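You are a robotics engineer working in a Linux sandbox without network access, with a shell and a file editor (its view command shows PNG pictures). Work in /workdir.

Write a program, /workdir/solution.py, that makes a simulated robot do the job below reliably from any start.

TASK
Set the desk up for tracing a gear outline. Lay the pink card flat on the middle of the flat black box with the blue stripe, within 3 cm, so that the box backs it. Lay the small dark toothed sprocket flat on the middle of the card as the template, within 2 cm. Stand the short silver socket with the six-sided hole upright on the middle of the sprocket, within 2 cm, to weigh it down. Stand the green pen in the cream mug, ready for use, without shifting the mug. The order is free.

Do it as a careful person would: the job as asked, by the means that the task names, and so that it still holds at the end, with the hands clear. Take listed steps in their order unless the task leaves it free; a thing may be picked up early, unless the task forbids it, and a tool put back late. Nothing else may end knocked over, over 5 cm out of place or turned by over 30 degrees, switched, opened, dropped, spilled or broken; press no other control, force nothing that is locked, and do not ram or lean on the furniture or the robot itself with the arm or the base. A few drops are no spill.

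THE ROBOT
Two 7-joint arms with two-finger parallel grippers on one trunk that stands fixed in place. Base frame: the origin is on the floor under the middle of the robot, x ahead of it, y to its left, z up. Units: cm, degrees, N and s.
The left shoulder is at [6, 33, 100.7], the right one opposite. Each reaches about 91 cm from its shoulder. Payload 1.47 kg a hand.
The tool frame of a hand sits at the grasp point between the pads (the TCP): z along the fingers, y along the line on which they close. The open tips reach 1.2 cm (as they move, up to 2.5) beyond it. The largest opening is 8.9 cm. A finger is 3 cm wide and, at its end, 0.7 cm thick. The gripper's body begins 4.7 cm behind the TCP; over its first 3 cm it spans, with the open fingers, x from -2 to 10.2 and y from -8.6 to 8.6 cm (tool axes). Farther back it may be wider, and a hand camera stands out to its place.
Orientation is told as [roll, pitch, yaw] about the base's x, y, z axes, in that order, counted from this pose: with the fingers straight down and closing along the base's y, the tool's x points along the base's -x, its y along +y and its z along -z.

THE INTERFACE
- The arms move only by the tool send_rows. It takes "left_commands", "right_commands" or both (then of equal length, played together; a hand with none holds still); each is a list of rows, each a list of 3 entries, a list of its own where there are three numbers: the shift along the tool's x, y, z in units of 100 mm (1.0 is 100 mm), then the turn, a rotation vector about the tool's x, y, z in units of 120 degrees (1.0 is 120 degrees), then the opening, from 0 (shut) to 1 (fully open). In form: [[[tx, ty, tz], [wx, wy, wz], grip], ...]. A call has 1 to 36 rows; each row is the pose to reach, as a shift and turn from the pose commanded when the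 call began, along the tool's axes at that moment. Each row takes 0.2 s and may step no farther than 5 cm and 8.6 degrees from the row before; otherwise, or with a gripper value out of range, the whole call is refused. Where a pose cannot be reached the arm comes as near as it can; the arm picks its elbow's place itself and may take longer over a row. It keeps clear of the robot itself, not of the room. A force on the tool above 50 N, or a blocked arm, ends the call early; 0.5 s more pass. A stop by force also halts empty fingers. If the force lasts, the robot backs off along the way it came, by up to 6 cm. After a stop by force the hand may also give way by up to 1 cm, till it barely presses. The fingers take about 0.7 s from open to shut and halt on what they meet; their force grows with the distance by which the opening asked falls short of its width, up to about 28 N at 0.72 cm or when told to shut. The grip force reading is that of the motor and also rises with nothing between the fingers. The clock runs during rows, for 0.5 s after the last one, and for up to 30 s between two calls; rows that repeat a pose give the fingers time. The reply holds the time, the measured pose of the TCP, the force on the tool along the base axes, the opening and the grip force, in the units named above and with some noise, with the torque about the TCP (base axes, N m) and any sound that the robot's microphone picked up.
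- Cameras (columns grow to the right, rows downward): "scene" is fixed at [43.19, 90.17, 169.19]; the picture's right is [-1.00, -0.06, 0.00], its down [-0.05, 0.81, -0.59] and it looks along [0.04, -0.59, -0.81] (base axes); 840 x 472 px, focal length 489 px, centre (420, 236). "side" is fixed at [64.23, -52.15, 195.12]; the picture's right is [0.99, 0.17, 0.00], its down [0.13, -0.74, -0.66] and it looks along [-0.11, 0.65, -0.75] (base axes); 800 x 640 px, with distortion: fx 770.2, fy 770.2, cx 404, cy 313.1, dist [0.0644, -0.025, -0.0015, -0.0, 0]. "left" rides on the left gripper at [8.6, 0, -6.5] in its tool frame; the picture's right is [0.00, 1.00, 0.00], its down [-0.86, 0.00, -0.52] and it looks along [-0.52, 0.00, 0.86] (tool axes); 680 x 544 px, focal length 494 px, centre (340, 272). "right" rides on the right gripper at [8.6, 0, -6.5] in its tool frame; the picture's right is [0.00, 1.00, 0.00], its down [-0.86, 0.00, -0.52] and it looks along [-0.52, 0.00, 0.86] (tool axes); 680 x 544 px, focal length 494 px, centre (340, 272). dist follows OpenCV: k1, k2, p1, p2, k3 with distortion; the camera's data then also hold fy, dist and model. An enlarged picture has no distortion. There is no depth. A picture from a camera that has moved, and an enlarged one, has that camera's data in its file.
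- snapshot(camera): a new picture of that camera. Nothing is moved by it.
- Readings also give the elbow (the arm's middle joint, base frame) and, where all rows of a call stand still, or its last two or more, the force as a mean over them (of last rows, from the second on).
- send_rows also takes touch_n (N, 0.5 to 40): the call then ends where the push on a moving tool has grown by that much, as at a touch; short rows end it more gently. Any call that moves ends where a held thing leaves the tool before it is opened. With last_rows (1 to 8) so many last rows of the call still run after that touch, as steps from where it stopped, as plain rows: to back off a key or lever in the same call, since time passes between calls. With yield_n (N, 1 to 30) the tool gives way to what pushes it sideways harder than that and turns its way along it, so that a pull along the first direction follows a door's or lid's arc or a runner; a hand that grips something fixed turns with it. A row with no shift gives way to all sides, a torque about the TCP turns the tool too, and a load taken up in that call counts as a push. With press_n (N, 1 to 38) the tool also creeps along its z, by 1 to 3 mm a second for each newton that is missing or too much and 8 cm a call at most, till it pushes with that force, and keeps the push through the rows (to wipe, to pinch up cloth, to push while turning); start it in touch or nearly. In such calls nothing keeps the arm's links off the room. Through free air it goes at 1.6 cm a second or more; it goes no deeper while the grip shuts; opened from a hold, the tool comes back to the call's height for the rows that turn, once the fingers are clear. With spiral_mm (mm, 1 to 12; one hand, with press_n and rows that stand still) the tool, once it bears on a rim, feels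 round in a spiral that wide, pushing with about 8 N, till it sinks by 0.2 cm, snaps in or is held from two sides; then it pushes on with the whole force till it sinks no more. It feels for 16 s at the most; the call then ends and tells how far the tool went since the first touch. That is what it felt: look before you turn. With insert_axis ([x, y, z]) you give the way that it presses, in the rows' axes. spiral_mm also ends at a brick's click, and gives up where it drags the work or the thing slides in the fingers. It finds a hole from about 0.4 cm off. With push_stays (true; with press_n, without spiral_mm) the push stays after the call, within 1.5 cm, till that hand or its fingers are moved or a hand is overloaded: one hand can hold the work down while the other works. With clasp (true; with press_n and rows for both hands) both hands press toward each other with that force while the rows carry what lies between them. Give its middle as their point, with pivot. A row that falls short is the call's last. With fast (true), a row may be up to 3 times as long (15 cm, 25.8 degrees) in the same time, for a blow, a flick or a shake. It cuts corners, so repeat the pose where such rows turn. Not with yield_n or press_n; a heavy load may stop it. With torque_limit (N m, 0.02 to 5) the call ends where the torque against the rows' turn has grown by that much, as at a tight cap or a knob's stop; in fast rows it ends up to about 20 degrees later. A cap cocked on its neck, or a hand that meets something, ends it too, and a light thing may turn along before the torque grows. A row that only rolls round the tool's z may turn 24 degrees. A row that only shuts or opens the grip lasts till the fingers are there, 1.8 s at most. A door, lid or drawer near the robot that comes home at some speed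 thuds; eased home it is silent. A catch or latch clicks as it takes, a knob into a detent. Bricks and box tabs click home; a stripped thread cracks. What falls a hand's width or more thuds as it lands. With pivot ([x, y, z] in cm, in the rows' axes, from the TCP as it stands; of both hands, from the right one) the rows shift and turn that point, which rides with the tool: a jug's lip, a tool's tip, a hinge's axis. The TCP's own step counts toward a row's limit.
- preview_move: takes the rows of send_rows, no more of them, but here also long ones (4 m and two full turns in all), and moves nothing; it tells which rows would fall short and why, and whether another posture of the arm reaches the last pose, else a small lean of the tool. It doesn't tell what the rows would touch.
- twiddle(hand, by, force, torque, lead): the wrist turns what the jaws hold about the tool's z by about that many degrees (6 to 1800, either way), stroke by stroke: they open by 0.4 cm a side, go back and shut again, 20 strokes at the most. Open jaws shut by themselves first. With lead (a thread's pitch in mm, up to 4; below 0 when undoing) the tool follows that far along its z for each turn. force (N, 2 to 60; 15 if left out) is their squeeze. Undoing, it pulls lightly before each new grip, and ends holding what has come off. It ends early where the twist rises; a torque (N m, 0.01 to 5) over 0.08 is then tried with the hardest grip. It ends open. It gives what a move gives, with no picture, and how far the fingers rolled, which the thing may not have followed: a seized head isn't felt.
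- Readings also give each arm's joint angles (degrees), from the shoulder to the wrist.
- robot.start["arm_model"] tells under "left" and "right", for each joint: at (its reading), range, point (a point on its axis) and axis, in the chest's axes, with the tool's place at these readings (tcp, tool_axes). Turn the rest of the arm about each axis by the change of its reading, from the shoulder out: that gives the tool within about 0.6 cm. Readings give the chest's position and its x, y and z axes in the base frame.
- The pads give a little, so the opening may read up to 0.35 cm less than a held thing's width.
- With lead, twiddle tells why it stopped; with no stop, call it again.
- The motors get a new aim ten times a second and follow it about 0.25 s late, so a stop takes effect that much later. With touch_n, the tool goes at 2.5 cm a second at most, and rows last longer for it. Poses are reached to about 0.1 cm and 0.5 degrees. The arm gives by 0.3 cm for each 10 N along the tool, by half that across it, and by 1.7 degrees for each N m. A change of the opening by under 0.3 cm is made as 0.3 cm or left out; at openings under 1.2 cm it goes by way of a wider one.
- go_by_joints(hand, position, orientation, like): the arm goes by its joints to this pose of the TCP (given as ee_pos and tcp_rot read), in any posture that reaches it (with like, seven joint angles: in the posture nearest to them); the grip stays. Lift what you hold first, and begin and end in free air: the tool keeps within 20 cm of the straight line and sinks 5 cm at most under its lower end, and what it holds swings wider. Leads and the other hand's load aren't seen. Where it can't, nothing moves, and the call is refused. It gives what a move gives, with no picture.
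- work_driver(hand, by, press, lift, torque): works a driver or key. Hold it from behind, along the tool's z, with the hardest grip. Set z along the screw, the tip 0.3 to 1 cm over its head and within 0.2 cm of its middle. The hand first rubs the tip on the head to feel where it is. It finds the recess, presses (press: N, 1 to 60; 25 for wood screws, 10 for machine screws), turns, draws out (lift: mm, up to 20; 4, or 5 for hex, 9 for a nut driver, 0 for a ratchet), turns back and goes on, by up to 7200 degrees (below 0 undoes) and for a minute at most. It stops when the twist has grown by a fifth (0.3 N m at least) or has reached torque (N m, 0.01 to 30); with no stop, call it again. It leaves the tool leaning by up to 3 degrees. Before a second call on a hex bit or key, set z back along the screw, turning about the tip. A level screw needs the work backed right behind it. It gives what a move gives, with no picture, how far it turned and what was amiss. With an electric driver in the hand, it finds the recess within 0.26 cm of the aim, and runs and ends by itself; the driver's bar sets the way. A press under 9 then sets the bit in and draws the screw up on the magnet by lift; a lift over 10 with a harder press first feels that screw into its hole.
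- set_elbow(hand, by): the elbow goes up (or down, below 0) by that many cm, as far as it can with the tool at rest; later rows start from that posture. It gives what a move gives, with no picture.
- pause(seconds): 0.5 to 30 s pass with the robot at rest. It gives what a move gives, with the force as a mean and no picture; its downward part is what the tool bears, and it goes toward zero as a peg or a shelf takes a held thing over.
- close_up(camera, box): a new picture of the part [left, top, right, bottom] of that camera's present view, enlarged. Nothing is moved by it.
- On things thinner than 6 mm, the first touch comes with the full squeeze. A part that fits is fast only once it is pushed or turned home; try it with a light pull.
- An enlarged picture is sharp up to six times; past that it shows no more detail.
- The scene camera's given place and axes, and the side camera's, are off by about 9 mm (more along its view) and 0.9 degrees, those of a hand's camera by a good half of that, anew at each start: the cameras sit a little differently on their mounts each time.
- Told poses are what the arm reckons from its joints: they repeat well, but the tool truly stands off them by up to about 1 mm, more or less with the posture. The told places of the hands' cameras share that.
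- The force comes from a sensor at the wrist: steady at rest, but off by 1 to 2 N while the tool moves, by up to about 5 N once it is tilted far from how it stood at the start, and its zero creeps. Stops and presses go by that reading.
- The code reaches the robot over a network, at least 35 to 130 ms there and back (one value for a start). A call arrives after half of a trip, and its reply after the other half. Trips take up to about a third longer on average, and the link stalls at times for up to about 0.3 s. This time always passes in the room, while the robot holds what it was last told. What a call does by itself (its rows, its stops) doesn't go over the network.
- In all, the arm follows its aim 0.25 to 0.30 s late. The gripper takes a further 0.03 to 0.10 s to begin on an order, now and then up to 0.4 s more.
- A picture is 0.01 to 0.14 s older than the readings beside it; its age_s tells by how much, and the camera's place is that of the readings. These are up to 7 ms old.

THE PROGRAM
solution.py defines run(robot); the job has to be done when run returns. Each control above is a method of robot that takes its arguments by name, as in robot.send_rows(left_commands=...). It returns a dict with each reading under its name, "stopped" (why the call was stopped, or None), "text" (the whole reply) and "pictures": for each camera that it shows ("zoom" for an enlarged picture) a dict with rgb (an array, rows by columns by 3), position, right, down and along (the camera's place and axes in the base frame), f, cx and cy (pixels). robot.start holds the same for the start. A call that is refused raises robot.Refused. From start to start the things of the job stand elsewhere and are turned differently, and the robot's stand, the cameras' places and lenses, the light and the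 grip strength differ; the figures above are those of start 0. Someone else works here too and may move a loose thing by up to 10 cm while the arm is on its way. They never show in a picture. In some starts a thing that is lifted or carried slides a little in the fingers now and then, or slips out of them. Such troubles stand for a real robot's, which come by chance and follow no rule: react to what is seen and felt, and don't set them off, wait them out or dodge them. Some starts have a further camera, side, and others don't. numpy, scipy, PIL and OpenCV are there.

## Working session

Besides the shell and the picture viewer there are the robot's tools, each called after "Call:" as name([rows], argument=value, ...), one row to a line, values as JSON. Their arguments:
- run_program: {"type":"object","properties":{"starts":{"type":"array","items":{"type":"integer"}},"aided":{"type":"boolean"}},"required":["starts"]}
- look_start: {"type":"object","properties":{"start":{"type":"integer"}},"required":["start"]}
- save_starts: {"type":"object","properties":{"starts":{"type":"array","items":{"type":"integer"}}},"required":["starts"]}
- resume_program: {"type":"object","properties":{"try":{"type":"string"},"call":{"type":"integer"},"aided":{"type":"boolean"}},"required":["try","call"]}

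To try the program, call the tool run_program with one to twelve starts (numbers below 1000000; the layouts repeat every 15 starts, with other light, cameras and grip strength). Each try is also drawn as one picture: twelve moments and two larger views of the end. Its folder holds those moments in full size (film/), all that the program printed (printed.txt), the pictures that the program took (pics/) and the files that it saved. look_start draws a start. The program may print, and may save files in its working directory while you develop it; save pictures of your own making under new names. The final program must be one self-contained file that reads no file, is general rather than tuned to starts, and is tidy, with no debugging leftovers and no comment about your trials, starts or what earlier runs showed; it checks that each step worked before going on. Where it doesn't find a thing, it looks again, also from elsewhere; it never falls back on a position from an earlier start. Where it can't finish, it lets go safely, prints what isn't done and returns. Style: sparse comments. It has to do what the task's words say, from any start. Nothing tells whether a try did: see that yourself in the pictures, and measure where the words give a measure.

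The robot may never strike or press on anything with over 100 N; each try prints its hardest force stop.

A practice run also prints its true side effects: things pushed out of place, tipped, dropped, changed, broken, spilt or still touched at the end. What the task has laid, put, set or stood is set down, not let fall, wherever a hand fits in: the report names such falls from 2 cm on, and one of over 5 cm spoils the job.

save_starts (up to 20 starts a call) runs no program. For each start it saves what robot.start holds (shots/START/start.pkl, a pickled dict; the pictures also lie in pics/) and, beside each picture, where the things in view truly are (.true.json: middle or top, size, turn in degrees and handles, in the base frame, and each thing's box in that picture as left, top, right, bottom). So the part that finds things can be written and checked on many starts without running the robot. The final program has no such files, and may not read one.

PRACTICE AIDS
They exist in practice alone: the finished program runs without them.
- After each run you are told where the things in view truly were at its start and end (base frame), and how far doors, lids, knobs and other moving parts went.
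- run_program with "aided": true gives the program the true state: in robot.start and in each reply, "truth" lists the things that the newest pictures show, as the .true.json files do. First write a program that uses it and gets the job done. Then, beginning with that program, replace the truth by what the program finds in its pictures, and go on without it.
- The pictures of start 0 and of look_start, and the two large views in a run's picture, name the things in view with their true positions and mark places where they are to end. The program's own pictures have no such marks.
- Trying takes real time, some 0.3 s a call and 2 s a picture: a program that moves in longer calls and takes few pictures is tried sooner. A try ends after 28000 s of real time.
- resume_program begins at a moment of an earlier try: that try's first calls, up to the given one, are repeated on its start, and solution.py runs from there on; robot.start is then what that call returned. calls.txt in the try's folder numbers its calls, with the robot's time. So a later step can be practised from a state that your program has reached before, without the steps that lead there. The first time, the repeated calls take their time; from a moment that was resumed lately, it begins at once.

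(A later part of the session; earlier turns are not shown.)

```bash
cd /workdir && cat src/40_find.py exp/e5.py t5.py data.py fake.py summ.py mont.py util.py; nproc; free -g
```

```text
# ---------------------------------------------------------------- finding things

@dataclass
class Cue:
    """Pairs of points on a thing between which a map should fall by `step`."""
    colour: str
    inner: np.ndarray
    outer: np.ndarray
    step: float = 1.0
    weight: float = 1.0


def across(points, normals, widths):
    return tuple(np.concatenate([points + sign * width * normals for width in widths]) for sign in (-1, 1))


def circle(radius, z, count=24):
    normals = along(np.arange(count) * 360.0 / count)
    return normals * radius + Z * z, normals


def rectangle(length, width, z, counts):
    points, normals = [], []
    for sign in (1, -1):
        for normal, run, out, span, count in ((Y, X, width, length, counts[0]), (X, Y, length, width, counts[1])):
            points += [sign * normal * out / 2 + run * t * span + Z * z for t in np.linspace(-0.44, 0.44, count)]
            normals += [sign * normal] * count
    return np.array(points), np.array(normals)


def cues(name, eye=None, coarse=False):
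    """What a thing looks like. With the eye in its own frame, its outline follows the sides in view."""
    length, width, height = SIZES[name]

    def outline(points, normals):
        if eye is None:
            return points, normals
        return np.where((((eye - points) * normals).sum(1) > 0)[:, None], points * [1, 1, 0], points), normals

    if name == "card":
        return [Cue("pink", *across(*rectangle(length, width, height, (6, 6)), [1.0] if coarse else [0.15, 0.6]))]
    if name == "box":
        slant = np.array([1.0, 0.457, 0.0]) / np.hypot(1, 0.457)
        spine = np.array([[-2.1 - 0.457 * y, y, height] for y in np.linspace(-5.8, 5.8, 7)])
        stripe = across(np.vstack([spine + 1.68 * slant, spine - 1.68 * slant]), np.repeat([slant, -slant], 7, 0),
                        [1.4] if coarse else [0.2, 0.8])
        sides = across(*outline(*rectangle(length, width, height, (8, 6))), [2.5] if coarse else [0.2, 0.8])
        return [Cue("black or blue", *sides, weight=2.0), Cue("blue", *stripe)]
    if name == "pen":
        def flanks(xs):
            spine = np.array([[x, 0, 0.5] for x in xs])
            return np.vstack([spine, spine] if coarse else [spine + Y * 0.25, spine - Y * 0.25]), \
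                np.vstack([spine + Y * 1.1, spine - Y * 1.1])
        ends = np.array([[end + way * gap, 0, 0.5] for gap in (-0.2, -0.7, 0.2, 0.7) for end, way in ((1.9, 1), (-6.1, -1))])
        return [Cue("green", *flanks([-5.4, -4.2, -3, -2, -0.4, 1.2]), weight=2.0), Cue("green", ends[:4], ends[4:]),
                Cue("dark", *flanks([2.6, 3.6, 4.6]))]
    if name == "sprocket":
        teeth = np.arange(13) * 360.0 / 13
        disc = Cue("dark", circle(2.5, height, 13)[0], circle(4.2, height / 2, 13)[0])
        notches = [np.vstack([along(angles) * radius for radius in radii]) + Z * height / 2 for angles, radii in
                   ((teeth, (3.05, 3.35)), (teeth + 180 / 13, (3.25, 3.45)))]
        return [disc] if coarse else [disc, Cue("light", *notches[::-1], step=0.4, weight=2.0)]
    if name == "socket":
        flats = along(np.arange(6) * 60.0 + 30)
        spots = np.vstack([flats * 1.39 + np.cross(Z, flats) * t + Z * height for t in (-0.4, 0, 0.4)])
        top = Cue("grey", circle(1.5 if coarse else 1.8, height, 16)[0], circle(2.7 if coarse else 2.4, height, 16)[0])
        hole = Cue("light", *across(spots, -np.tile(flats, (3, 1)), [0.17]), step=0.15)
        return [top] if coarse else [top, hole]
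    rim, normals = circle(3.73, height)
    gap = 0.7 if coarse else 0.5
    return [Cue("light", np.vstack([rim, rim]), np.vstack([rim + gap * normals, rim - gap * normals]), step=0.25),
            Cue("cream", rim, circle(7.5, height)[0], weight=0.5)]


# Key colour, its distance from the middle at most, grid, yaw period, yaw step, least score.
SEARCH = {
    "box": ("blue", 6.0, 1.5, 360.0, 10.0, 0.5),
    "card": ("pink", 4.0, 1.0, 180.0, 12.0, 0.55),
    "pen": ("green", 1.0, 0.4, 360.0, 6.0, 0.5),
    "sprocket": ("dark", 1.5, 0.6, 360.0 / 13, None, 0.5),
    "socket": ("grey", 1.5, 0.4, 60.0, None, 0.55),
    "mug": ("cream", 4.5, 0.35, 0.0, None, 0.55),
}
STACK = ("box", "card", "sprocket", "socket")


def rate(picture, marks, feet, yaws):
    """For each pose: how well the cues hold where they can be seen, and the share that can be seen."""
    east, north = along(yaws)[:, None], along(yaws + 90)[:, None]
    total, seen, weights = 0.0, 0.0, sum(cue.weight for cue in marks)
    for cue in marks:
        local = np.vstack([cue.inner, cue.outer])
        points = feet[:, None] + local[:, :1] * east + local[:, 1:2] * north + local[:, 2:] * Z
        layers = cv2.merge([picture.maps[cue.colour], picture.unblocked.astype(np.float32)])
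        inner, outer = np.split(picture.sample(layers, points), 2, 1)
        visible = np.minimum(inner[..., 1], outer[..., 1]) > 0.99
        fall = np.clip((inner[..., 0] - outer[..., 0]) / cue.step, -0.5, 1)
        total = total + cue.weight / weights * (fall * visible).mean(1)
        seen = seen + cue.weight / weights * visible.mean(1)
    return total / np.maximum(seen, 0.05), seen


def merit(score, seen):
    return score * seen + 0.35 * (1 - seen)


def refine(picture, thing, span):
    """The best-fitting pose near the given one, and the share of the thing that is in view."""
    period, stride = SEARCH[thing.name][3:5]
    swing = stride or period / 2
    steps = np.linspace(-1, 1, 7)
    while span > 0.08:
        moves = np.array(list(itertools.product(steps, steps, steps if period else [0.0])))
        feet, yaws = thing.foot + moves * [span, span, 0], thing.yaw + moves[:, 2] * swing
        score, seen = rate(picture, cues(thing.name, thing.local(picture.eye)), feet, yaws)
        worth = merit(score, seen)
        near_best = worth > worth.max() - 0.004
        middle = moves[near_best].mean(0)
        best = np.flatnonzero(near_best)[norm(moves[near_best] - middle).argmin()]
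        thing = Thing(thing.name, feet[best], float(yaws[best]), float(score[best]))
        span, swing = span * 0.45, swing * 0.5
    return thing, float(seen[best])


def support(room, name, points):
    """Height of what the named thing would rest on with its middle at each point."""
    heights = np.full(points.shape[:-1], room.level)
    below = STACK[:STACK.index(name)] if name in STACK else ("box",) * (name == "pen")
    for other in below:
        if other in room.things:
            thing = room.things[other]
            heights = np.where(thing.covers(points), np.maximum(heights, thing.top[2]), heights)
    return heights


def detect(picture, room, name, least_seen=0.7):
    """The named thing as this picture shows it, or None."""
    colour, reach, grid, period, stride, least = SEARCH[name]
    xs, ys = np.arange(room.front - 4, room.back, grid), np.arange(*room.ends, grid)
    feet = np.stack([*np.meshgrid(xs, ys), np.zeros((len(ys), len(xs)))], -1)
    feet[..., 2] = support(room, name, feet)
    keyed = picture.sample(picture.maps[colour] * picture.unblocked, feet + Z * SIZES[name][2]) > 0.5
    feet = feet[ndimage.maximum_filter(keyed, 2 * int(reach / grid) + 1)]
    for other in ("box", "mug"):
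        if other in room.things and name in ("mug", "sprocket", "socket") and name != other and "box" != other:
            feet = feet[~room.things[other].covers(feet)]
    if not len(feet):
        return None
    yaws = np.arange(0, period, stride) if stride else np.zeros(1)
    marks = cues(name, coarse=True)
    worth = np.array([merit(*rate(picture, marks, feet, np.full(len(feet), yaw))) for yaw in yaws])
    fits = []
    for _ in range(4):
        turned, spot = np.unravel_index(worth.argmax(), worth.shape)
        if worth[turned, spot] < 0.3:
            break
        fits.append(refine(picture, Thing(name, feet[spot], yaws[turned]), max(0.6, 1.6 * grid)))
        close = norm(feet - feet[spot]) < 3.0
        worth[np.ix_(np.abs(wrap(yaws - yaws[turned], period or 360)) < 40, close)] = -1
    fits = [fit for fit in fits if fit[0].score > least and fit[1] >= least_seen]
    if not fits:
        return None
    thing, seen = max(fits, key=lambda fit: merit(fit[0].score, fit[1]))
    if name == "mug":
        thing.yaw = handle_bearing(picture, thing)
    return replace(thing, score=float(merit(thing.score, seen)))


def handle_bearing(picture, mug):
    angles = np.arange(0, 360, 5.0)
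    spine = mug.foot + np.stack([along(angles) * r + Z * z for r, z in ((5, 8.3), (5.8, 8.3), (6.6, 7.8))], 1)
    aside = along(angles + 90)[:, None] * 1.8
    light, left, right = (picture.sample(picture.maps["light"], spine + side * aside) for side in (0, 1, -1))
    ridge = np.clip(light - left, -0.3, 0.3) + np.clip(light - right, -0.3, 0.3)
    return float(angles[(ridge + picture.sample(picture.maps["cream"], spine)).mean(1).argmax()])


def desk_mask(picture):
    return (cv2.blur(picture.maps["desk"], (3, 3)) > 0.5).astype(np.uint8) * picture.unblocked


def measure_desk(room, pictures):
    """Set the desk's front edge, back and ends from where the pictures show its top."""
    cell = 0.2
    xs, ys = np.arange(15, 120, cell), np.arange(-90, 95, 1.0)
    plane = np.stack([*np.meshgrid(xs, ys), np.full((len(ys), len(xs)), room.level)], -1)
    tops, fronts = [], []
    for picture in pictures:
        top = ndimage.binary_opening(picture.sample(desk_mask(picture), plane, True), np.ones((3, 11)))
        seen = ndimage.minimum_filter(picture.sample(picture.unblocked, plane, True), (3, 21)) > 0
        tops.append(top)
        first = top.argmax(1)
        rows = top.any(1) & seen[np.arange(len(ys)), first] & (xs[first] < picture.eye[0])
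        fronts += list(xs[first[rows]] - cell / 2)
    labels, _ = ndimage.label(np.any(tops, 0))
    if not labels.any() or len(fronts) < 15:
        raise Setback("the desk's front edge was not found")
    top = labels == np.bincount(labels[labels > 0]).argmax()
    rows = np.flatnonzero(top.sum(1) * cell > 8)
    fronts = np.array(fronts)
    room.front = float(np.median(fronts[fronts < np.percentile(fronts, 25) + 1.5]))
    room.back = float(np.percentile(xs[len(xs) - 1 - top[rows, ::-1].argmax(1)], 80))
    room.ends = (float(ys[rows[0]] - 3), float(ys[rows[-1]] + 3))


def map_clutter(room, pictures):
    """Whatever else stands on the desk: the space through which no picture sees the desk or a known thing."""
    xs, ys = np.arange(room.front + 1, room.back - 1.5), np.arange(*room.ends)
    plane = np.stack([*np.meshgrid(xs, ys), np.full((len(ys), len(xs)), room.level)], -1)
    masks = []
    for picture in pictures:
        mask = cv2.morphologyEx(desk_mask(picture), cv2.MORPH_CLOSE, np.ones((7, 7), np.uint8))
        for thing in room.things.values():
            shapes = [thing.outline(0.8)] + [thing.place(circle(2.5, 0)[0] + X * 5.8)] * (thing.name == "mug")
            for shape in shapes:
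                pixels = picture.pixels(np.vstack([shape, shape + Z * thing.size[2]]))
                if np.abs(pixels).max() < 3000:
                    cv2.fillConvexPoly(mask, cv2.convexHull(pixels.astype(np.int32)), 1)
        masks.append(mask * picture.unblocked)
    taken, layers = np.ones(plane.shape[:2], bool), []
    for height in np.arange(0.0, 35.0):
        points = plane + Z * height
        for picture, mask in zip(pictures, masks):
            taken &= picture.sample(mask, points, True) == 0
        if not height:
            taken = ndimage.binary_opening(taken, np.ones((2, 2)))
        layers.append(points[taken] + Z * 0.5)
    room.clutter = cKDTree(np.vstack(layers + [[0, 0, -100.0]]))


def view_pose(eye, heading, slant):
    tool = aim(heading, slant - CAMERA_SLANT)
    return np.array(eye, float) - tool @ CAMERA_MOUNT, tool
def run(robot):
    import time
    np.set_printoptions(precision=1,suppress=True,linewidth=200)
    readings=dict(robot.start); room=Room()
    L,R=(Arm(robot,s,readings,room) for s in('left','right')); L.other,R.other=R,L
    L.travel(L.resting)
    for arm in (R,L):
        s=arm.sign
        for eye,head,slant in (((40,6*s,128),180-35*s,0),((58,12*s,138),180-10*s,-8),((50,45*s,138),180+15*s,-3)):
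            t=time.process_time()
            best=arm.rank([Approach([view_pose(eye,head,slant)],FULL_OPENING)])
            print(arm.side,eye,best and (best[0].cost,best[0].joints))
            if best:
                arm.travel(best[0].joints); robot.snapshot(camera=arm.side); print(readings['time'],time.process_time()-t)
        arm.travel(arm.resting); print(arm.pose[0])
    robot.snapshot(camera='scene')
import data,util,glob,numpy as np,cv2,time,sys
from mont import mont
np.set_printoptions(precision=2,suppress=True,linewidth=200)
S=data.module('src/00_head.py','src/10_model.py','src/30_camera.py','src/40_find.py')
ims=[]
for d in sorted(glob.glob('runs/006_*')):
    s=int(d.split('start')[1]); T=data.truth(s); t=time.time()
    P=[data.picture(S,f,c) for f,c in data.hand_pics(d)]
    cal=S.Calibration(P); l=cal.level; v=cal.values.copy(); n=cal._on_desk().sum(); cal.pin_level(82.)
    room=S.Room(); room.level=82.
    for p in P: p.mask_hand(.25)
    S.measure_desk(room,P)
    print(s,'level %.2f n %d shift %.2f'%(l,n,abs(v-cal.values).max()),'desk %.2f %.2f'%(room.front,room.back),room.ends)
    for n in ('box','mug','card','pen','sprocket','socket'):
        F=[S.detect(p,room,n) for p in P]; F=[f for f in F if f]
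        print('   ',n,' '.join('%.2f:%.1f/%d'%(f.score,S.apart(f.foot,T[n][0]),S.wrap(f.yaw-T[n][1],S.SEARCH[n][3] or 360)) for f in F))
        if F: room.things[n]=max(F,key=lambda f:f.score)
    S.map_clutter(room,P); print('    %.1fs'%(time.time()-t))
    H=np.zeros((100,190)); q=room.clutter.data[:-1]; np.maximum.at(H,((q[:,0]-15).astype(int),(95-q[:,1]).astype(int)),q[:,2]-82+5)
    im=cv2.resize(cv2.applyColorMap((H*6).astype(np.uint8),cv2.COLORMAP_JET),None,fx=2.5,fy=2.5,interpolation=0)
    for t in room.things.values(): o=t.outline(); cv2.polylines(im,[np.c_[(95-o[:,1])*2.5,(o[:,0]-15)*2.5].astype(np.int32)],True,(255,255,255))
    ims.append(im[::-1].copy())
mont(ims,4,1,'v/a.png')
import glob,json,re,numpy as np,util,types
def module(*parts):
    m=types.ModuleType('S'); import sys; sys.modules['S']=m
    exec(compile(''.join(open(f).read() for f in parts),'S','exec'),m.__dict__); return m
NAMES={'index card':'card','drive belt box':'box','thirteen-tooth sprocket':'sprocket','socket':'socket','pen':'pen','mug':'mug'}
def truth(s):
    T={}
    for f in glob.glob(f'/workdir/shots/{s%15}/pics/*.true.json'):
        for t in json.load(open(f))['things']:
            if t['name'] in NAMES:
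                c=np.array(t['centre']); c[2]=82; y=t['yaw']; n=NAMES[t['name']]
                if n=='mug': c-=1.9*np.array([np.cos(np.radians(y)),np.sin(np.radians(y)),0])
                if n=='box': y+=90
                T[n]=(c,y)
    return T
def hand_pics(d): return [(f,f.split('_')[-1][:-4]) for f in sorted(glob.glob(d+'/pics/*.png')) if re.search('_(left|right).png',f)]
MOUNT=np.array([8.6,0,-6.5]); C=np.array([[0,1,0],[-.8561,0,-.5168],[-.5168,0,.8561]]).T
def picture(S,f,c,opening=8.87,**k):
    d=util.load(f); R=np.array([d['right'],d['down'],d['along']]).T@C.T
    return S.Picture(d,c,(d['position']-R@MOUNT,R),opening,**k)
"""Kinematic stand-in for the robot, for checking plans offline."""
import pickle,json,glob,numpy as np
from scipy.spatial.transform import Rotation as Rot
class Refused(Exception): pass
class Fake:
    Refused=Refused
    def __init__(s,n,S):
        s.S=S; s.start=pickle.load(open(f'/workdir/shots/{n}/start.pkl','rb')); s.st={k:v for k,v in s.start.items() if k not in('pictures','arm_model')}
        s.ch={h:S.Chain(s.start,h) for h in('left','right')}; s.log=[]
    def set(s,h,q):
        p,R=(a[0] for a in s.ch[h].forward(q)[:2]); s.st[h+'_joint angles']=list(q); s.st[h+'_ee_pos']=list(p); s.st[h+'_tcp_rot']=list(Rot.from_matrix(R@s.S.FINGERS_DOWN).as_euler('xyz',degrees=True))
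    def go_by_joints(s,hand,position,orientation,like):
        d=abs(np.array(like)-s.st[hand+'_joint angles']).max(); s.st['time']+=.7+d/50; s.set(hand,np.array(like)); s.log.append(('hop',hand,np.round(like))); return dict(s.st,stopped=None)
    def snapshot(s,camera): return dict(s.st,pictures={})
import json,glob,pickle,sys
for s in map(int,sys.argv[1:]):
    d=pickle.load(open(f'shots/{s}/start.pkl','rb'))
    T={}
    seen={}
    for f in glob.glob(f'shots/{s}/pics/*.true.json'):
        for t in json.load(open(f))['things']:
            T[t['name']]=t; seen.setdefault(t['name'],[]).append(f.split('_')[-1].split('.')[0])
    print('START',s,'L',d['left_ee_pos'],d['left_tcp_rot'],'R',d['right_ee_pos'],d['right_tcp_rot'],'chest',d['chest position'],list(d['pictures']), d['pictures']['scene']['position'])
    for n,t in sorted(T.items()):
        print('   ',n,t['centre'],t['size'],t['yaw'],t['tilt'],t['foot_top_z'],t.get('handles',''),seen[n])
import sys,cv2,numpy as np
def mont(files,cols,scale,out,labels=None):
    ims=[]
    for i,f in enumerate(files):
        im=cv2.imread(f) if isinstance(f,str) else f
        im=cv2.resize(im,None,fx=scale,fy=scale,interpolation=cv2.INTER_AREA if scale<1 else cv2.INTER_CUBIC)
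        lab=labels[i] if labels else (f if isinstance(f,str) else '')
        cv2.putText(im,lab[-40:],(3,14),0,0.45,(0,255,255),1)
        ims.append(im)
    h=max(i.shape[0] for i in ims);w=max(i.shape[1] for i in ims)
    rows=(len(ims)+cols-1)//cols
    M=np.zeros((rows*h,cols*w,3),np.uint8)
    for k,i in enumerate(ims): M[k//cols*h:k//cols*h+i.shape[0],k%cols*w:k%cols*w+i.shape[1]]=i
    cv2.imwrite(out,M)
if __name__=='__main__':
    mont(sys.argv[4:],int(sys.argv[2]),float(sys.argv[3]),sys.argv[1])
import json,cv2,numpy as np
def load(f):
    j=json.load(open(f.replace('.png','.json')))
    p={k:(np.array(v) if isinstance(v,list) else v) for k,v in j.items()}
    p['rgb']=cv2.imread(f)[:,:,::-1].copy(); return p
def proj(p,P):
    d=np.asarray(P,float)-p['position']; z=d@p['along']; x=d@p['right']/z; y=d@p['down']/z
    if p.get('dist') is not None:
        k1,k2,p1,p2,k3=p['dist']; r=x*x+y*y; s=1+k1*r+k2*r*r+k3*r**3
        x,y=x*s+2*p1*x*y+p2*(r+2*x*x),y*s+p1*(r+2*y*y)+2*p2*x*y
    return np.stack([p['cx']+p['f']*x,p['cy']+p['f']*y],-1)
def rect(p,O,U,V,ur,vr,s,grid=5,gain=1):
    u=np.arange(ur[0],ur[1],1/s); v=np.arange(vr[0],vr[1],1/s)
    P=np.array(O)+u[None,:,None]*np.array(U)+v[:,None,None]*np.array(V)
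    m=proj(p,P).astype(np.float32)
    im=cv2.remap(p['rgb'][:,:,::-1],m[...,0],m[...,1],cv2.INTER_LINEAR)
    im=(255*(im/255.)**(1/gain)).astype(np.uint8)
    if grid:
        for a in range(int(np.ceil(ur[0]/grid))*grid,int(ur[1]),grid):
            x=int((a-ur[0])*s); im[::3,x]=(0,255,0); cv2.putText(im,str(a),(x+2,im.shape[0]-4),0,0.4,(0,255,255),1)
        for a in range(int(np.ceil(vr[0]/grid))*grid,int(vr[1]),grid):
            y=int((a-vr[0])*s); im[y,::3]=(0,255,0); cv2.putText(im,str(a),(2,y-2),0,0.4,(0,255,255),1)
    return im
2
               total        used        free      shared  buff/cache   available
Mem:               3           0           3           0           0           3
Swap:              0           0           0
```

```bash
cd /workdir && python3 summ.py 0 1 2 3 4 5 6 7 8 9 10 11 12 13 14 | cut -c1-150; cat exp/base.py exp/e4.py exp/e2.py | head -150; ls runs
```

```text
START 0 L [36.29, 39.49, 122.42] [0.0, 0.0, 0.0] R [32.04, 0.07, 123.52] [0.1, -0.1, -0.1] chest [-0.0, 0.0, 100.71] ['scene', 'right', 'left', 'side'
    drive belt box [67.9, 38.4, 84.0] [14.0, 30.0, 4.0] 1.0 0 [82.0, 86.0]  ['side', 'scene', 'right', 'left']
    index card [44.9, 35.1, 82.1] [12.7, 7.6, 0.2] -86.0 0 [82.0, 82.2]  ['side', 'scene', 'right', 'left']
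    mug [41.1, 62.9, 86.7] [11.6, 7.8, 9.5] -86.0 0 [82.0, 91.5] [[41.5, 57.6, 87.5]] ['side', 'scene', 'right', 'left']
    pen [39.1, -1.5, 82.5] [14.2, 1.2, 1.0] 55.0 0 [82.0, 83.0]  ['side', 'scene', 'right', 'left']
    socket [83.3, 29.1, 83.8] [4.2, 4.2, 3.6] 174.0 0 [82.0, 85.6]  ['side', 'scene', 'right', 'left']
    thirteen-tooth sprocket [66.8, 3.9, 82.3] [7.3, 7.3, 0.6] -155.0 0 [82.0, 82.6]  ['side', 'scene', 'right', 'left']
START 1 L [37.52, 11.2, 120.36] [0.0, 0.0, -0.1] R [32.68, -21.57, 122.67] [0.0, 0.0, 0.0] chest [0.01, -0.02, 100.71] ['scene', 'right', 'left', 'sid
    drive belt box [56.3, -16.7, 84.0] [14.0, 30.0, 4.0] -176.0 0 [82.0, 86.0]  ['side', 'scene', 'right', 'left']
    index card [30.6, 0.2, 82.1] [12.7, 7.6, 0.2] -86.0 0 [82.0, 82.2]  ['side', 'scene', 'right', 'left']
    mug [34.6, 32.6, 86.7] [11.6, 7.8, 9.5] -152.0 0 [82.0, 91.5] [[29.9, 30.0, 87.5]] ['side', 'scene', 'right', 'left']
    pen [33.2, -17.1, 82.5] [14.2, 1.2, 1.0] 26.0 0 [82.0, 83.0]  ['side', 'scene', 'right', 'left']
    socket [77.8, 3.6, 83.8] [4.2, 4.2, 3.6] 89.0 0 [82.0, 85.6]  ['side', 'scene', 'right', 'left']
    thirteen-tooth sprocket [36.9, -27.3, 82.3] [7.3, 7.3, 0.6] 124.0 0 [82.0, 82.6]  ['side', 'scene', 'right', 'left']
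START 2 L [32.7, 21.57, 120.82] [0.0, -0.1, 0.0] R [36.88, -13.16, 123.57] [0.0, 0.0, 0.0] chest [0.01, 0.0, 100.69] ['scene', 'right', 'left', 'side'
    drive belt box [75.2, 1.4, 84.0] [14.0, 30.0, 4.0] -18.0 0 [82.0, 86.0]  ['side', 'scene', 'right', 'left']
    index card [38.1, 2.9, 82.1] [12.7, 7.6, 0.2] -86.0 0 [82.0, 82.2]  ['side', 'scene', 'right', 'left']
    mug [50.0, 28.5, 86.7] [11.6, 7.8, 9.5] 58.0 0 [82.0, 91.5] [[52.8, 33.1, 87.5]] ['side', 'scene', 'right', 'left']
    pen [47.7, -0.2, 82.5] [14.2, 1.2, 1.0] -81.0 0 [82.0, 83.0]  ['side', 'scene', 'right', 'left']
    socket [79.3, 31.7, 83.8] [4.2, 4.2, 3.6] 18.0 0 [82.0, 85.6]  ['side', 'scene', 'right', 'left']
    thirteen-tooth sprocket [66.8, -22.9, 82.3] [7.3, 7.3, 0.6] -48.0 0 [82.0, 82.6]  ['side', 'scene', 'right', 'left']
START 3 L [37.03, 12.82, 115.87] [0.1, 0.0, 0.0] R [36.77, -13.63, 122.21] [0.0, -0.1, -0.1] chest [-0.02, 0.0, 100.7] ['scene', 'right', 'left', 'sid
    drive belt box [60.7, -3.9, 84.0] [14.0, 30.0, 4.0] -17.0 0 [82.0, 86.0]  ['side', 'scene', 'right', 'left']
    index card [39.5, -17.6, 82.1] [12.7, 7.6, 0.2] -86.0 0 [82.0, 82.2]  ['side', 'scene', 'right', 'left']
    mug [57.9, 35.6, 86.7] [11.6, 7.8, 9.5] -173.0 0 [82.0, 91.5] [[52.6, 34.9, 87.5]] ['side', 'scene', 'right', 'left']
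    pen [33.9, -2.1, 82.5] [14.2, 1.2, 1.0] -125.0 0 [82.0, 83.0]  ['side', 'scene', 'right', 'left']
    socket [80.4, 4.6, 83.8] [4.2, 4.2, 3.6] -49.0 0 [82.0, 85.6]  ['side', 'scene', 'right', 'left']
    thirteen-tooth sprocket [61.6, -28.9, 82.3] [7.3, 7.3, 0.6] 37.0 0 [82.0, 82.6]  ['side', 'scene', 'right', 'left']
START 4 L [37.12, 27.64, 118.34] [0.0, 0.0, 0.0] R [38.98, -3.88, 118.8] [0.0, 0.0, -0.1] chest [-0.0, -0.01, 100.71] ['scene', 'right', 'left', 'side
    drive belt box [62.9, -7.9, 84.0] [14.0, 30.0, 4.0] -159.0 0 [82.0, 86.0]  ['side', 'scene', 'right', 'left']
    index card [66.4, 37.5, 82.1] [12.7, 7.6, 0.2] -86.0 0 [82.0, 82.2]  ['side', 'scene', 'right', 'left']
    mug [36.7, 42.4, 86.7] [11.6, 7.8, 9.5] -134.0 0 [82.0, 91.5] [[32.9, 38.5, 87.5]] ['side', 'scene', 'right', 'left']
    pen [43.1, 9.7, 82.5] [14.2, 1.2, 1.0] 52.0 0 [82.0, 83.0]  ['side', 'scene', 'right', 'left']
    socket [66.7, 23.3, 83.8] [4.2, 4.2, 3.6] 70.0 0 [82.0, 85.6]  ['side', 'scene', 'right', 'left']
    thirteen-tooth sprocket [41.9, -15.8, 82.3] [7.3, 7.3, 0.6] -56.0 0 [82.0, 82.6]  ['side', 'scene', 'right', 'left']
START 5 L [32.05, 22.48, 120.86] [0.0, 0.0, 0.0] R [38.45, -7.49, 120.39] [0.0, 0.0, -0.1] chest [-0.01, 0.0, 100.7] ['scene', 'right', 'left', 'side'
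    drive belt box [49.6, 4.4, 84.0] [14.0, 30.0, 4.0] 83.0 0 [82.0, 86.0]  ['side', 'scene', 'right', 'left']
    index card [55.2, 21.5, 82.1] [12.7, 7.6, 0.2] -86.0 0 [82.0, 82.2]  ['side', 'scene', 'right', 'left']
    mug [54.9, 45.9, 86.7] [11.6, 7.8, 9.5] 167.0 0 [82.0, 91.5] [[49.6, 47.1, 87.5]] ['side', 'scene', 'right', 'left']
    pen [46.9, -13.1, 82.5] [14.2, 1.2, 1.0] -132.0 0 [82.0, 83.0]  ['side', 'scene', 'right', 'left']
    socket [57.4, 33.4, 83.8] [4.2, 4.2, 3.6] 121.0 0 [82.0, 85.6]  ['side', 'scene', 'right', 'left']
    thirteen-tooth sprocket [47.8, -34.0, 82.3] [7.3, 7.3, 0.6] 86.0 0 [82.0, 82.6]  ['side', 'scene', 'right', 'left']
START 6 L [39.58, 32.04, 112.79] [-0.1, 0.0, 0.0] R [32.02, -2.32, 120.22] [0.1, 0.1, -0.1] chest [0.03, 0.01, 100.71] ['scene', 'right', 'left', 'sid
    drive belt box [64.0, 7.1, 84.0] [14.0, 30.0, 4.0] -100.0 0 [82.0, 86.0]  ['side', 'scene', 'right', 'left']
    index card [29.5, 8.1, 82.1] [12.7, 7.6, 0.2] -86.0 0 [82.0, 82.2]  ['side', 'scene', 'right', 'left']
    mug [51.8, 43.3, 86.7] [11.6, 7.8, 9.5] -149.0 0 [82.0, 91.5] [[47.2, 40.5, 87.5]] ['side', 'scene', 'right', 'left']
    pen [45.1, 7.4, 82.5] [14.2, 1.2, 1.0] 94.0 0 [82.0, 83.0]  ['side', 'scene', 'right', 'left']
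    ring binder [65.0, 55.0, 97.9] [7.8, 28.5, 31.8] -90.0 0 [82.0, 113.8]  ['side', 'scene', 'right', 'left']
    socket [64.6, 42.2, 83.8] [4.2, 4.2, 3.6] 127.0 0 [82.0, 85.6]  ['side', 'scene', 'right', 'left']
    thirteen-tooth sprocket [44.4, -37.9, 82.3] [7.3, 7.3, 0.6] -117.0 0 [82.0, 82.6]  ['side', 'scene', 'right', 'left']
START 7 L [37.39, 11.62, 117.88] [0.0, 0.0, 0.0] R [33.7, -19.97, 116.58] [0.0, 0.0, -0.1] chest [-0.0, -0.0, 100.72] ['scene', 'right', 'left', 'side
    drive belt box [70.1, -9.6, 84.0] [14.0, 30.0, 4.0] -114.0 0 [82.0, 86.0]  ['side', 'scene', 'right', 'left']
    index card [47.6, -12.8, 82.1] [12.7, 7.6, 0.2] -86.0 0 [82.0, 82.2]  ['side', 'scene', 'right', 'left']
    mug [44.4, 33.2, 86.7] [11.6, 7.8, 9.5] -35.0 0 [82.0, 91.5] [[48.8, 30.1, 87.5]] ['side', 'scene', 'right', 'left']
    pen [56.4, -33.5, 82.5] [14.2, 1.2, 1.0] 92.0 0 [82.0, 83.0]  ['side', 'scene', 'right', 'left']
    socket [58.6, 7.4, 83.8] [4.2, 4.2, 3.6] -112.0 0 [82.0, 85.6]  ['side', 'scene', 'right', 'left']
    thirteen-tooth sprocket [45.4, -36.0, 82.3] [7.3, 7.3, 0.6] 95.0 0 [82.0, 82.6]  ['side', 'scene', 'right', 'left']
START 8 L [27.81, 27.55, 121.44] [-0.3, -0.1, -0.2] R [38.92, -4.62, 119.48] [-0.1, 0.1, 0.0] chest [-0.0, 0.01, 100.69] ['scene', 'right', 'left', 's
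    drive belt box [77.4, 18.6, 84.0] [14.0, 30.0, 4.0] -91.0 0 [82.0, 86.0]  ['side', 'scene', 'right', 'left']
    index card [41.8, 28.6, 82.1] [12.7, 7.6, 0.2] -86.0 0 [82.0, 82.2]  ['side', 'scene', 'right', 'left']
    mug [59.7, 51.2, 86.7] [11.6, 7.8, 9.5] -49.0 0 [82.0, 91.5] [[63.2, 47.2, 87.5]] ['side', 'scene', 'right', 'left']
    pen [49.7, -1.7, 82.5] [14.2, 1.2, 1.0] 16.0 0 [82.0, 83.0]  ['side', 'scene', 'right', 'left']
    socket [78.5, 50.7, 83.8] [4.2, 4.2, 3.6] -91.0 0 [82.0, 85.6]  ['side', 'scene', 'right', 'left']
    thirteen-tooth sprocket [49.9, -13.9, 82.3] [7.3, 7.3, 0.6] -51.0 0 [82.0, 82.6]  ['side', 'scene', 'right', 'left']
START 9 L [31.72, 22.96, 119.45] [0.0, 0.0, 0.0] R [38.05, -8.95, 119.55] [0.0, 0.0, 0.0] chest [0.01, 0.01, 100.69] ['scene', 'right', 'left', 'side'
    drive belt box [69.1, 2.2, 84.0] [14.0, 30.0, 4.0] 60.0 0 [82.0, 86.0]  ['side', 'scene', 'right', 'left']
    index card [33.9, 32.2, 82.1] [12.7, 7.6, 0.2] -86.0 0 [82.0, 82.2]  ['side', 'scene', 'right', 'left']
    mug [59.2, 33.1, 86.7] [11.6, 7.8, 9.5] -97.0 0 [82.0, 91.5] [[58.5, 27.8, 87.5]] ['side', 'scene', 'right', 'left']
    pen [42.6, -3.4, 82.5] [14.2, 1.2, 1.0] 50.0 0 [82.0, 83.0]  ['side', 'scene', 'right', 'left']
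    socket [76.2, 36.3, 83.8] [4.2, 4.2, 3.6] -26.0 0 [82.0, 85.6]  ['side', 'scene', 'right', 'left']
    thirteen-tooth sprocket [82.6, -18.5, 82.3] [7.3, 7.3, 0.6] -48.0 0 [82.0, 82.6]  ['side', 'scene', 'right', 'left']
START 10 L [38.11, 40.21, 119.51] [0.0, 0.0, 0.0] R [39.11, -2.77, 118.3] [0.0, 0.0, 0.0] chest [0.01, -0.01, 100.7] ['scene', 'right', 'left', 'side'
    drive belt box [71.1, 14.9, 84.0] [14.0, 30.0, 4.0] -132.0 0 [82.0, 86.0]  ['side', 'scene', 'right', 'left']
    index card [33.8, 27.7, 82.1] [12.7, 7.6, 0.2] -86.0 0 [82.0, 82.2]  ['side', 'scene', 'right', 'left']
    mug [37.6, 47.5, 86.7] [11.6, 7.8, 9.5] -4.0 0 [82.0, 91.5] [[42.9, 47.1, 87.5]] ['side', 'scene', 'right', 'left']
    pen [43.5, 15.8, 82.5] [14.2, 1.2, 1.0] -113.0 0 [82.0, 83.0]  ['side', 'scene', 'right', 'left']
    socket [73.0, 46.1, 83.8] [4.2, 4.2, 3.6] 112.0 0 [82.0, 85.6]  ['side', 'scene', 'right', 'left']
    thirteen-tooth sprocket [80.0, -14.9, 82.3] [7.3, 7.3, 0.6] -32.0 0 [82.0, 82.6]  ['side', 'scene', 'right', 'left']
START 11 L [35.34, 16.88, 112.65] [0.0, 0.0, 0.0] R [36.16, -15.05, 112.78] [0.0, 0.0, 0.0] chest [0.02, 0.0, 100.7] ['scene', 'right', 'left', 'side'
    drive belt box [74.7, -9.5, 84.0] [14.0, 30.0, 4.0] -31.0 0 [82.0, 86.0]  ['side', 'scene', 'right', 'left']
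    index card [37.3, -8.5, 82.1] [12.7, 7.6, 0.2] -86.0 0 [82.0, 82.2]  ['side', 'scene', 'right', 'left']
    mug [45.0, 37.6, 86.7] [11.6, 7.8, 9.5] -29.0 0 [82.0, 91.5] [[49.7, 35.0, 87.5]] ['side', 'scene', 'right', 'left']
    pen [45.1, -24.7, 82.5] [14.2, 1.2, 1.0] 65.0 0 [82.0, 83.0]  ['side', 'scene', 'right', 'left']
    socket [71.0, 35.6, 83.8] [4.2, 4.2, 3.6] -81.0 0 [82.0, 85.6]  ['side', 'scene', 'right', 'left']
    thirteen-tooth sprocket [58.4, -40.0, 82.3] [7.3, 7.3, 0.6] 119.0 0 [82.0, 82.6]  ['side', 'scene', 'right', 'left']
START 12 L [29.03, 26.16, 121.34] [-0.1, 0.3, -0.4] R [45.87, -6.14, 120.02] [0.0, -0.1, 0.0] chest [-0.01, -0.01, 100.7] ['scene', 'right', 'left', '
    drive belt box [71.9, 5.1, 84.0] [14.0, 30.0, 4.0] -84.0 0 [82.0, 86.0]  ['side', 'scene', 'right', 'left']
    index card [45.6, 23.9, 82.1] [12.7, 7.6, 0.2] -86.0 0 [82.0, 82.2]  ['side', 'scene', 'right', 'left']
    mug [38.0, 49.6, 86.7] [11.6, 7.8, 9.5] 95.0 0 [82.0, 91.5] [[37.5, 54.9, 87.5]] ['side', 'scene', 'right', 'left']
    pen [34.4, 8.8, 82.5] [14.2, 1.2, 1.0] -96.0 0 [82.0, 83.0]  ['side', 'scene', 'right', 'left']
    socket [57.0, 22.8, 83.8] [4.2, 4.2, 3.6] -86.0 0 [82.0, 85.6]  ['side', 'scene', 'right', 'left']
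    thirteen-tooth sprocket [65.9, -31.7, 82.3] [7.3, 7.3, 0.6] 133.0 0 [82.0, 82.6]  ['side', 'scene', 'right', 'left']
START 13 L [41.88, 42.13, 116.18] [0.0, 0.0, 0.1] R [32.02, -0.66, 123.37] [0.0, 0.0, 0.0] chest [-0.01, 0.0, 100.69] ['scene', 'right', 'left', 'side
    drive belt box [77.7, 8.4, 84.0] [14.0, 30.0, 4.0] -166.0 0 [82.0, 86.0]  ['side', 'scene', 'right', 'left']
    index card [61.0, 23.1, 82.1] [12.7, 7.6, 0.2] -86.0 0 [82.0, 82.2]  ['side', 'scene', 'right', 'left']
    mug [44.6, 49.0, 86.7] [11.6, 7.8, 9.5] 90.0 0 [82.0, 91.5] [[44.6, 54.3, 87.5]] ['side', 'scene', 'right', 'left']
    pen [40.3, 2.4, 82.5] [14.2, 1.2, 1.0] 174.0 0 [82.0, 83.0]  ['side', 'scene', 'right', 'left']
    ring binder [70.0, 60.0, 97.9] [7.8, 28.5, 31.8] -90.0 0 [82.0, 113.8]  ['side', 'scene', 'right', 'left']
    socket [63.8, 45.2, 83.8] [4.2, 4.2, 3.6] -166.0 0 [82.0, 85.6]  ['side', 'scene', 'right', 'left']
    thirteen-tooth sprocket [79.6, -14.4, 82.3] [7.3, 7.3, 0.6] 40.0 0 [82.0, 82.6]  ['side', 'scene', 'right', 'left']
START 14 L [41.22, 21.07, 115.41] [0.0, 0.2, 0.1] R [34.77, -18.01, 115.64] [0.1, 0.1, 0.0] chest [0.0, 0.0, 100.72] ['scene', 'right', 'left', 'side'
    drive belt box [71.9, -2.3, 84.0] [14.0, 30.0, 4.0] 175.0 0 [82.0, 86.0]  ['side', 'scene', 'right', 'left']
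    index card [28.5, 7.0, 82.1] [12.7, 7.6, 0.2] -86.0 0 [82.0, 82.2]  ['side', 'scene', 'right', 'left']
    mug [42.4, 28.8, 86.7] [11.6, 7.8, 9.5] 72.0 0 [82.0, 91.5] [[44.0, 33.9, 87.5]] ['side', 'scene', 'right', 'left']
    pen [50.5, -6.3, 82.5] [14.2, 1.2, 1.0] -122.0 0 [82.0, 83.0]  ['side', 'scene', 'right', 'left']
    socket [48.0, 16.4, 83.8] [4.2, 4.2, 3.6] -149.0 0 [82.0, 85.6]  ['side', 'scene', 'right', 'left']
    thirteen-tooth sprocket [39.3, -37.5, 82.3] [7.3, 7.3, 0.6] 140.0 0 [82.0, 82.6]  ['side', 'scene', 'right', 'left']
import numpy as np, cv2, pickle, time
from scipy.spatial.transform import Rotation as Rot
np.set_printoptions(precision=2,suppress=True,linewidth=200)
R0=np.diag([-1.,1,-1])
def rpy2R(r): return Rot.from_euler('xyz',r,degrees=True).as_matrix()@R0
def R2rpy(R): return Rot.from_matrix(R@R0.T).as_euler('xyz',degrees=True)
def rot(ax,deg): 
    ax=np.array(ax,float); return Rot.from_rotvec(ax/np.linalg.norm(ax)*np.radians(deg)).as_matrix()
class B:
    def __init__(s,robot):
        s.r=robot; s.st=robot.start; s.g={h:min(1,s.st[h+'_opening']/8.87) for h in('left','right')}; s.n=0; s.truth=robot.start.get('truth')
    def upd(s,r):
        s.st={**s.st,**r}; return r
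    def pose(s,h): return np.array(s.st[h+'_ee_pos']),rpy2R(s.st[h+'_tcp_rot'])
    def rows(s,h,way,g=None,step=3.,ang=6.):
        p0,Ra=s.pose(h); p,R=p0,Ra; out=[]; g0=s.g[h]
        for w in way:
            q,Q=np.array(w[0],float),w[1] if w[1] is not None else R
            g1=w[2] if len(w)>2 else (g if g is not None else g0)
            rv=Rot.from_matrix(R.T@Q).as_rotvec()
            n=max(1,int(np.ceil(max(np.linalg.norm(q-p)/step,np.degrees(np.linalg.norm(rv))/ang))))
            for i in range(1,n+1):
                t=i/n
                out.append((p+(q-p)*t,R@Rot.from_rotvec(rv*t).as_matrix(),g0+(g1-g0)*t if len(w)>2 else g1))
            p,R,g0=q,Q,g1
        return out
    def enc(s,h,rows):
        p0,Ra=s.pose(h)
        return [[(Ra.T@(p-p0)/10).tolist(),(np.degrees(Rot.from_matrix(Ra.T@R).as_rotvec())/120).tolist(),float(g)] for p,R,g in rows]
    def path(s,h,way,g=None,step=3.,ang=6.,hold=0,**kw):
        rows=s.rows(h,way,g,step,ang); rows+=rows[-1:]*hold
        for i in range(0,len(rows),36):
            r=s.upd(s.r.send_rows(**{h+'_commands':s.enc(h,rows[i:i+36])},**kw))
            s.g[h]=rows[i:i+36][-1][2]
            if r['stopped']: break
        return r
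    def go(s,h,p,R=None,g=None,**kw): return s.path(h,[(p,R)],g,**kw)
    def grip(s,h,g):
        s.g[h]=g
        return s.upd(s.r.send_rows(**{h+'_commands':[[[0,0,0],[0,0,0],float(g)]]}))
    def show(s,h,tag=''):
        t=s.st; print(tag,'t',t['time'],h,t[h+'_ee_pos'],t[h+'_tcp_rot'],'F',t[h+'_ft_force'],'op',t[h+'_opening'],t[h+'_finger_force'],'q',t[h+'_joint angles'],'stop',t['stopped'])
    def snap(s,c):
        r=s.upd(s.r.snapshot(camera=c)); return r['pictures'][c]
    def zoom(s,c,P,w=20):
        pic=s.r.start['pictures'][c] if c in s.r.start['pictures'] else s.snap(c)
        d=np.array(P)-pic['position']; z=d@pic['along']; u=pic['cx']+pic['f']*(d@pic['right'])/z; v=pic['cy']+pic['f']*(d@pic['down'])/z; k=pic['f']*w/z
        H,W=pic['rgb'].shape[:2]
        try: return s.r.close_up(camera=c,box=[int(max(0,u-k)),int(max(0,v-k)),int(min(W,u+k)),int(min(H,v+k))])
        except Exception as e: print('zoom',e)
    def thing(s,name):
        for t in s.st.get('truth') or []:
            if name in t['name'] : return t
def hop(b,k,h,q,tag=''):
    p,R,_,_=k.fk(np.array(q,float)); t=b.st['time']; q0=np.array(b.st[h+'_joint angles']); w=time.time()
    try:
        r=b.upd(b.r.go_by_joints(hand=h,position=p.tolist(),orientation=R2rpy(R).tolist(),like=list(map(float,q))))
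        print(tag,'dt %.1f real %.1f'%(r['time']-t,time.time()-w),'dq',abs(q-q0).max().round(),'err',np.array(r[h+'_joint angles'])-q,'perr',np.array(r[h+'_ee_pos'])-p,p,r['stopped']); return True
    except b.r.Refused as e: print(tag,'refused',e,q,p)
def run(robot):
    b=B(robot); h='left'; k=Kin(robot.start,h); kr=Kin(robot.start,'right')
    hop(b,kr,'right',np.array([-20,-20,0,70,0,90,-100.]))
    q0=np.array(b.st[h+'_joint angles'])
    q1=np.array([0,-10,0,80,0,90,150.])
    for t in(.25,.5,.75,1): hop(b,k,h,q0+(q1-q0)*t)
    hop(b,k,h,np.array([0,-10,0,80,0,90,0.]))
    hop(b,k,h,np.array([-40,-10,0,80,0,90,0.]))
    hop(b,k,h,np.array([-40,-10,0,80,0,90,2.]))
    hop(b,k,h,np.array([-60,-10,40,80,0,90,2.]))
    for q in ([-20,-10,0,90,0,170,0.],[-20,-10,0,90,0,120,0],[-20,-10,0,90,-90,120,0],[20,30,30,100,-80,120,90.]):
        hop(b,k,h,np.array(q,float)); b.snap(h)
    print(b.st['text'])
def look(h,b,cam,target,up=(0,0,1)):
    a=np.array(target,float)-cam; a/=np.linalg.norm(a)
    r=np.cross(a,up); r/=np.linalg.norm(r); d=np.cross(a,r)
    C=np.array([[0,1,0],[-.8561,0,-.5168],[-.5168,0,.8561]]).T
    R=np.array([r,d,a]).T@C.T
    return cam-R@np.array([8.6,0,-6.5]),R
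def run(robot):
    b=B(robot)
    h='right'
    b.go(h,[48,-5,100],R0)
    p,R=look('left',b,np.array([48,35,110.]),[48,-5,110],up=(0,0,-1))
    print(p,R2rpy(R))
    try:
        b.upd(robot.go_by_joints(hand='left',position=p.tolist(),orientation=R2rpy(R).tolist())); b.show('left')
    except Exception as e: print(e)
    for R in (R0,rot([0,0,1],-90)@R0):
        b.go(h,[48,-5,100],R)
        for g in (1,0.3,0):
            b.grip(h,g); b.show(h)
            b.snap('left')
    r=robot.close_up(camera='right',box=[240,240,440,400])
002_start0
003_start0
004_start0
005_start0
006_start0
006_start1
006_start13
006_start14
006_start5
006_start6
006_start8
006_start9
```

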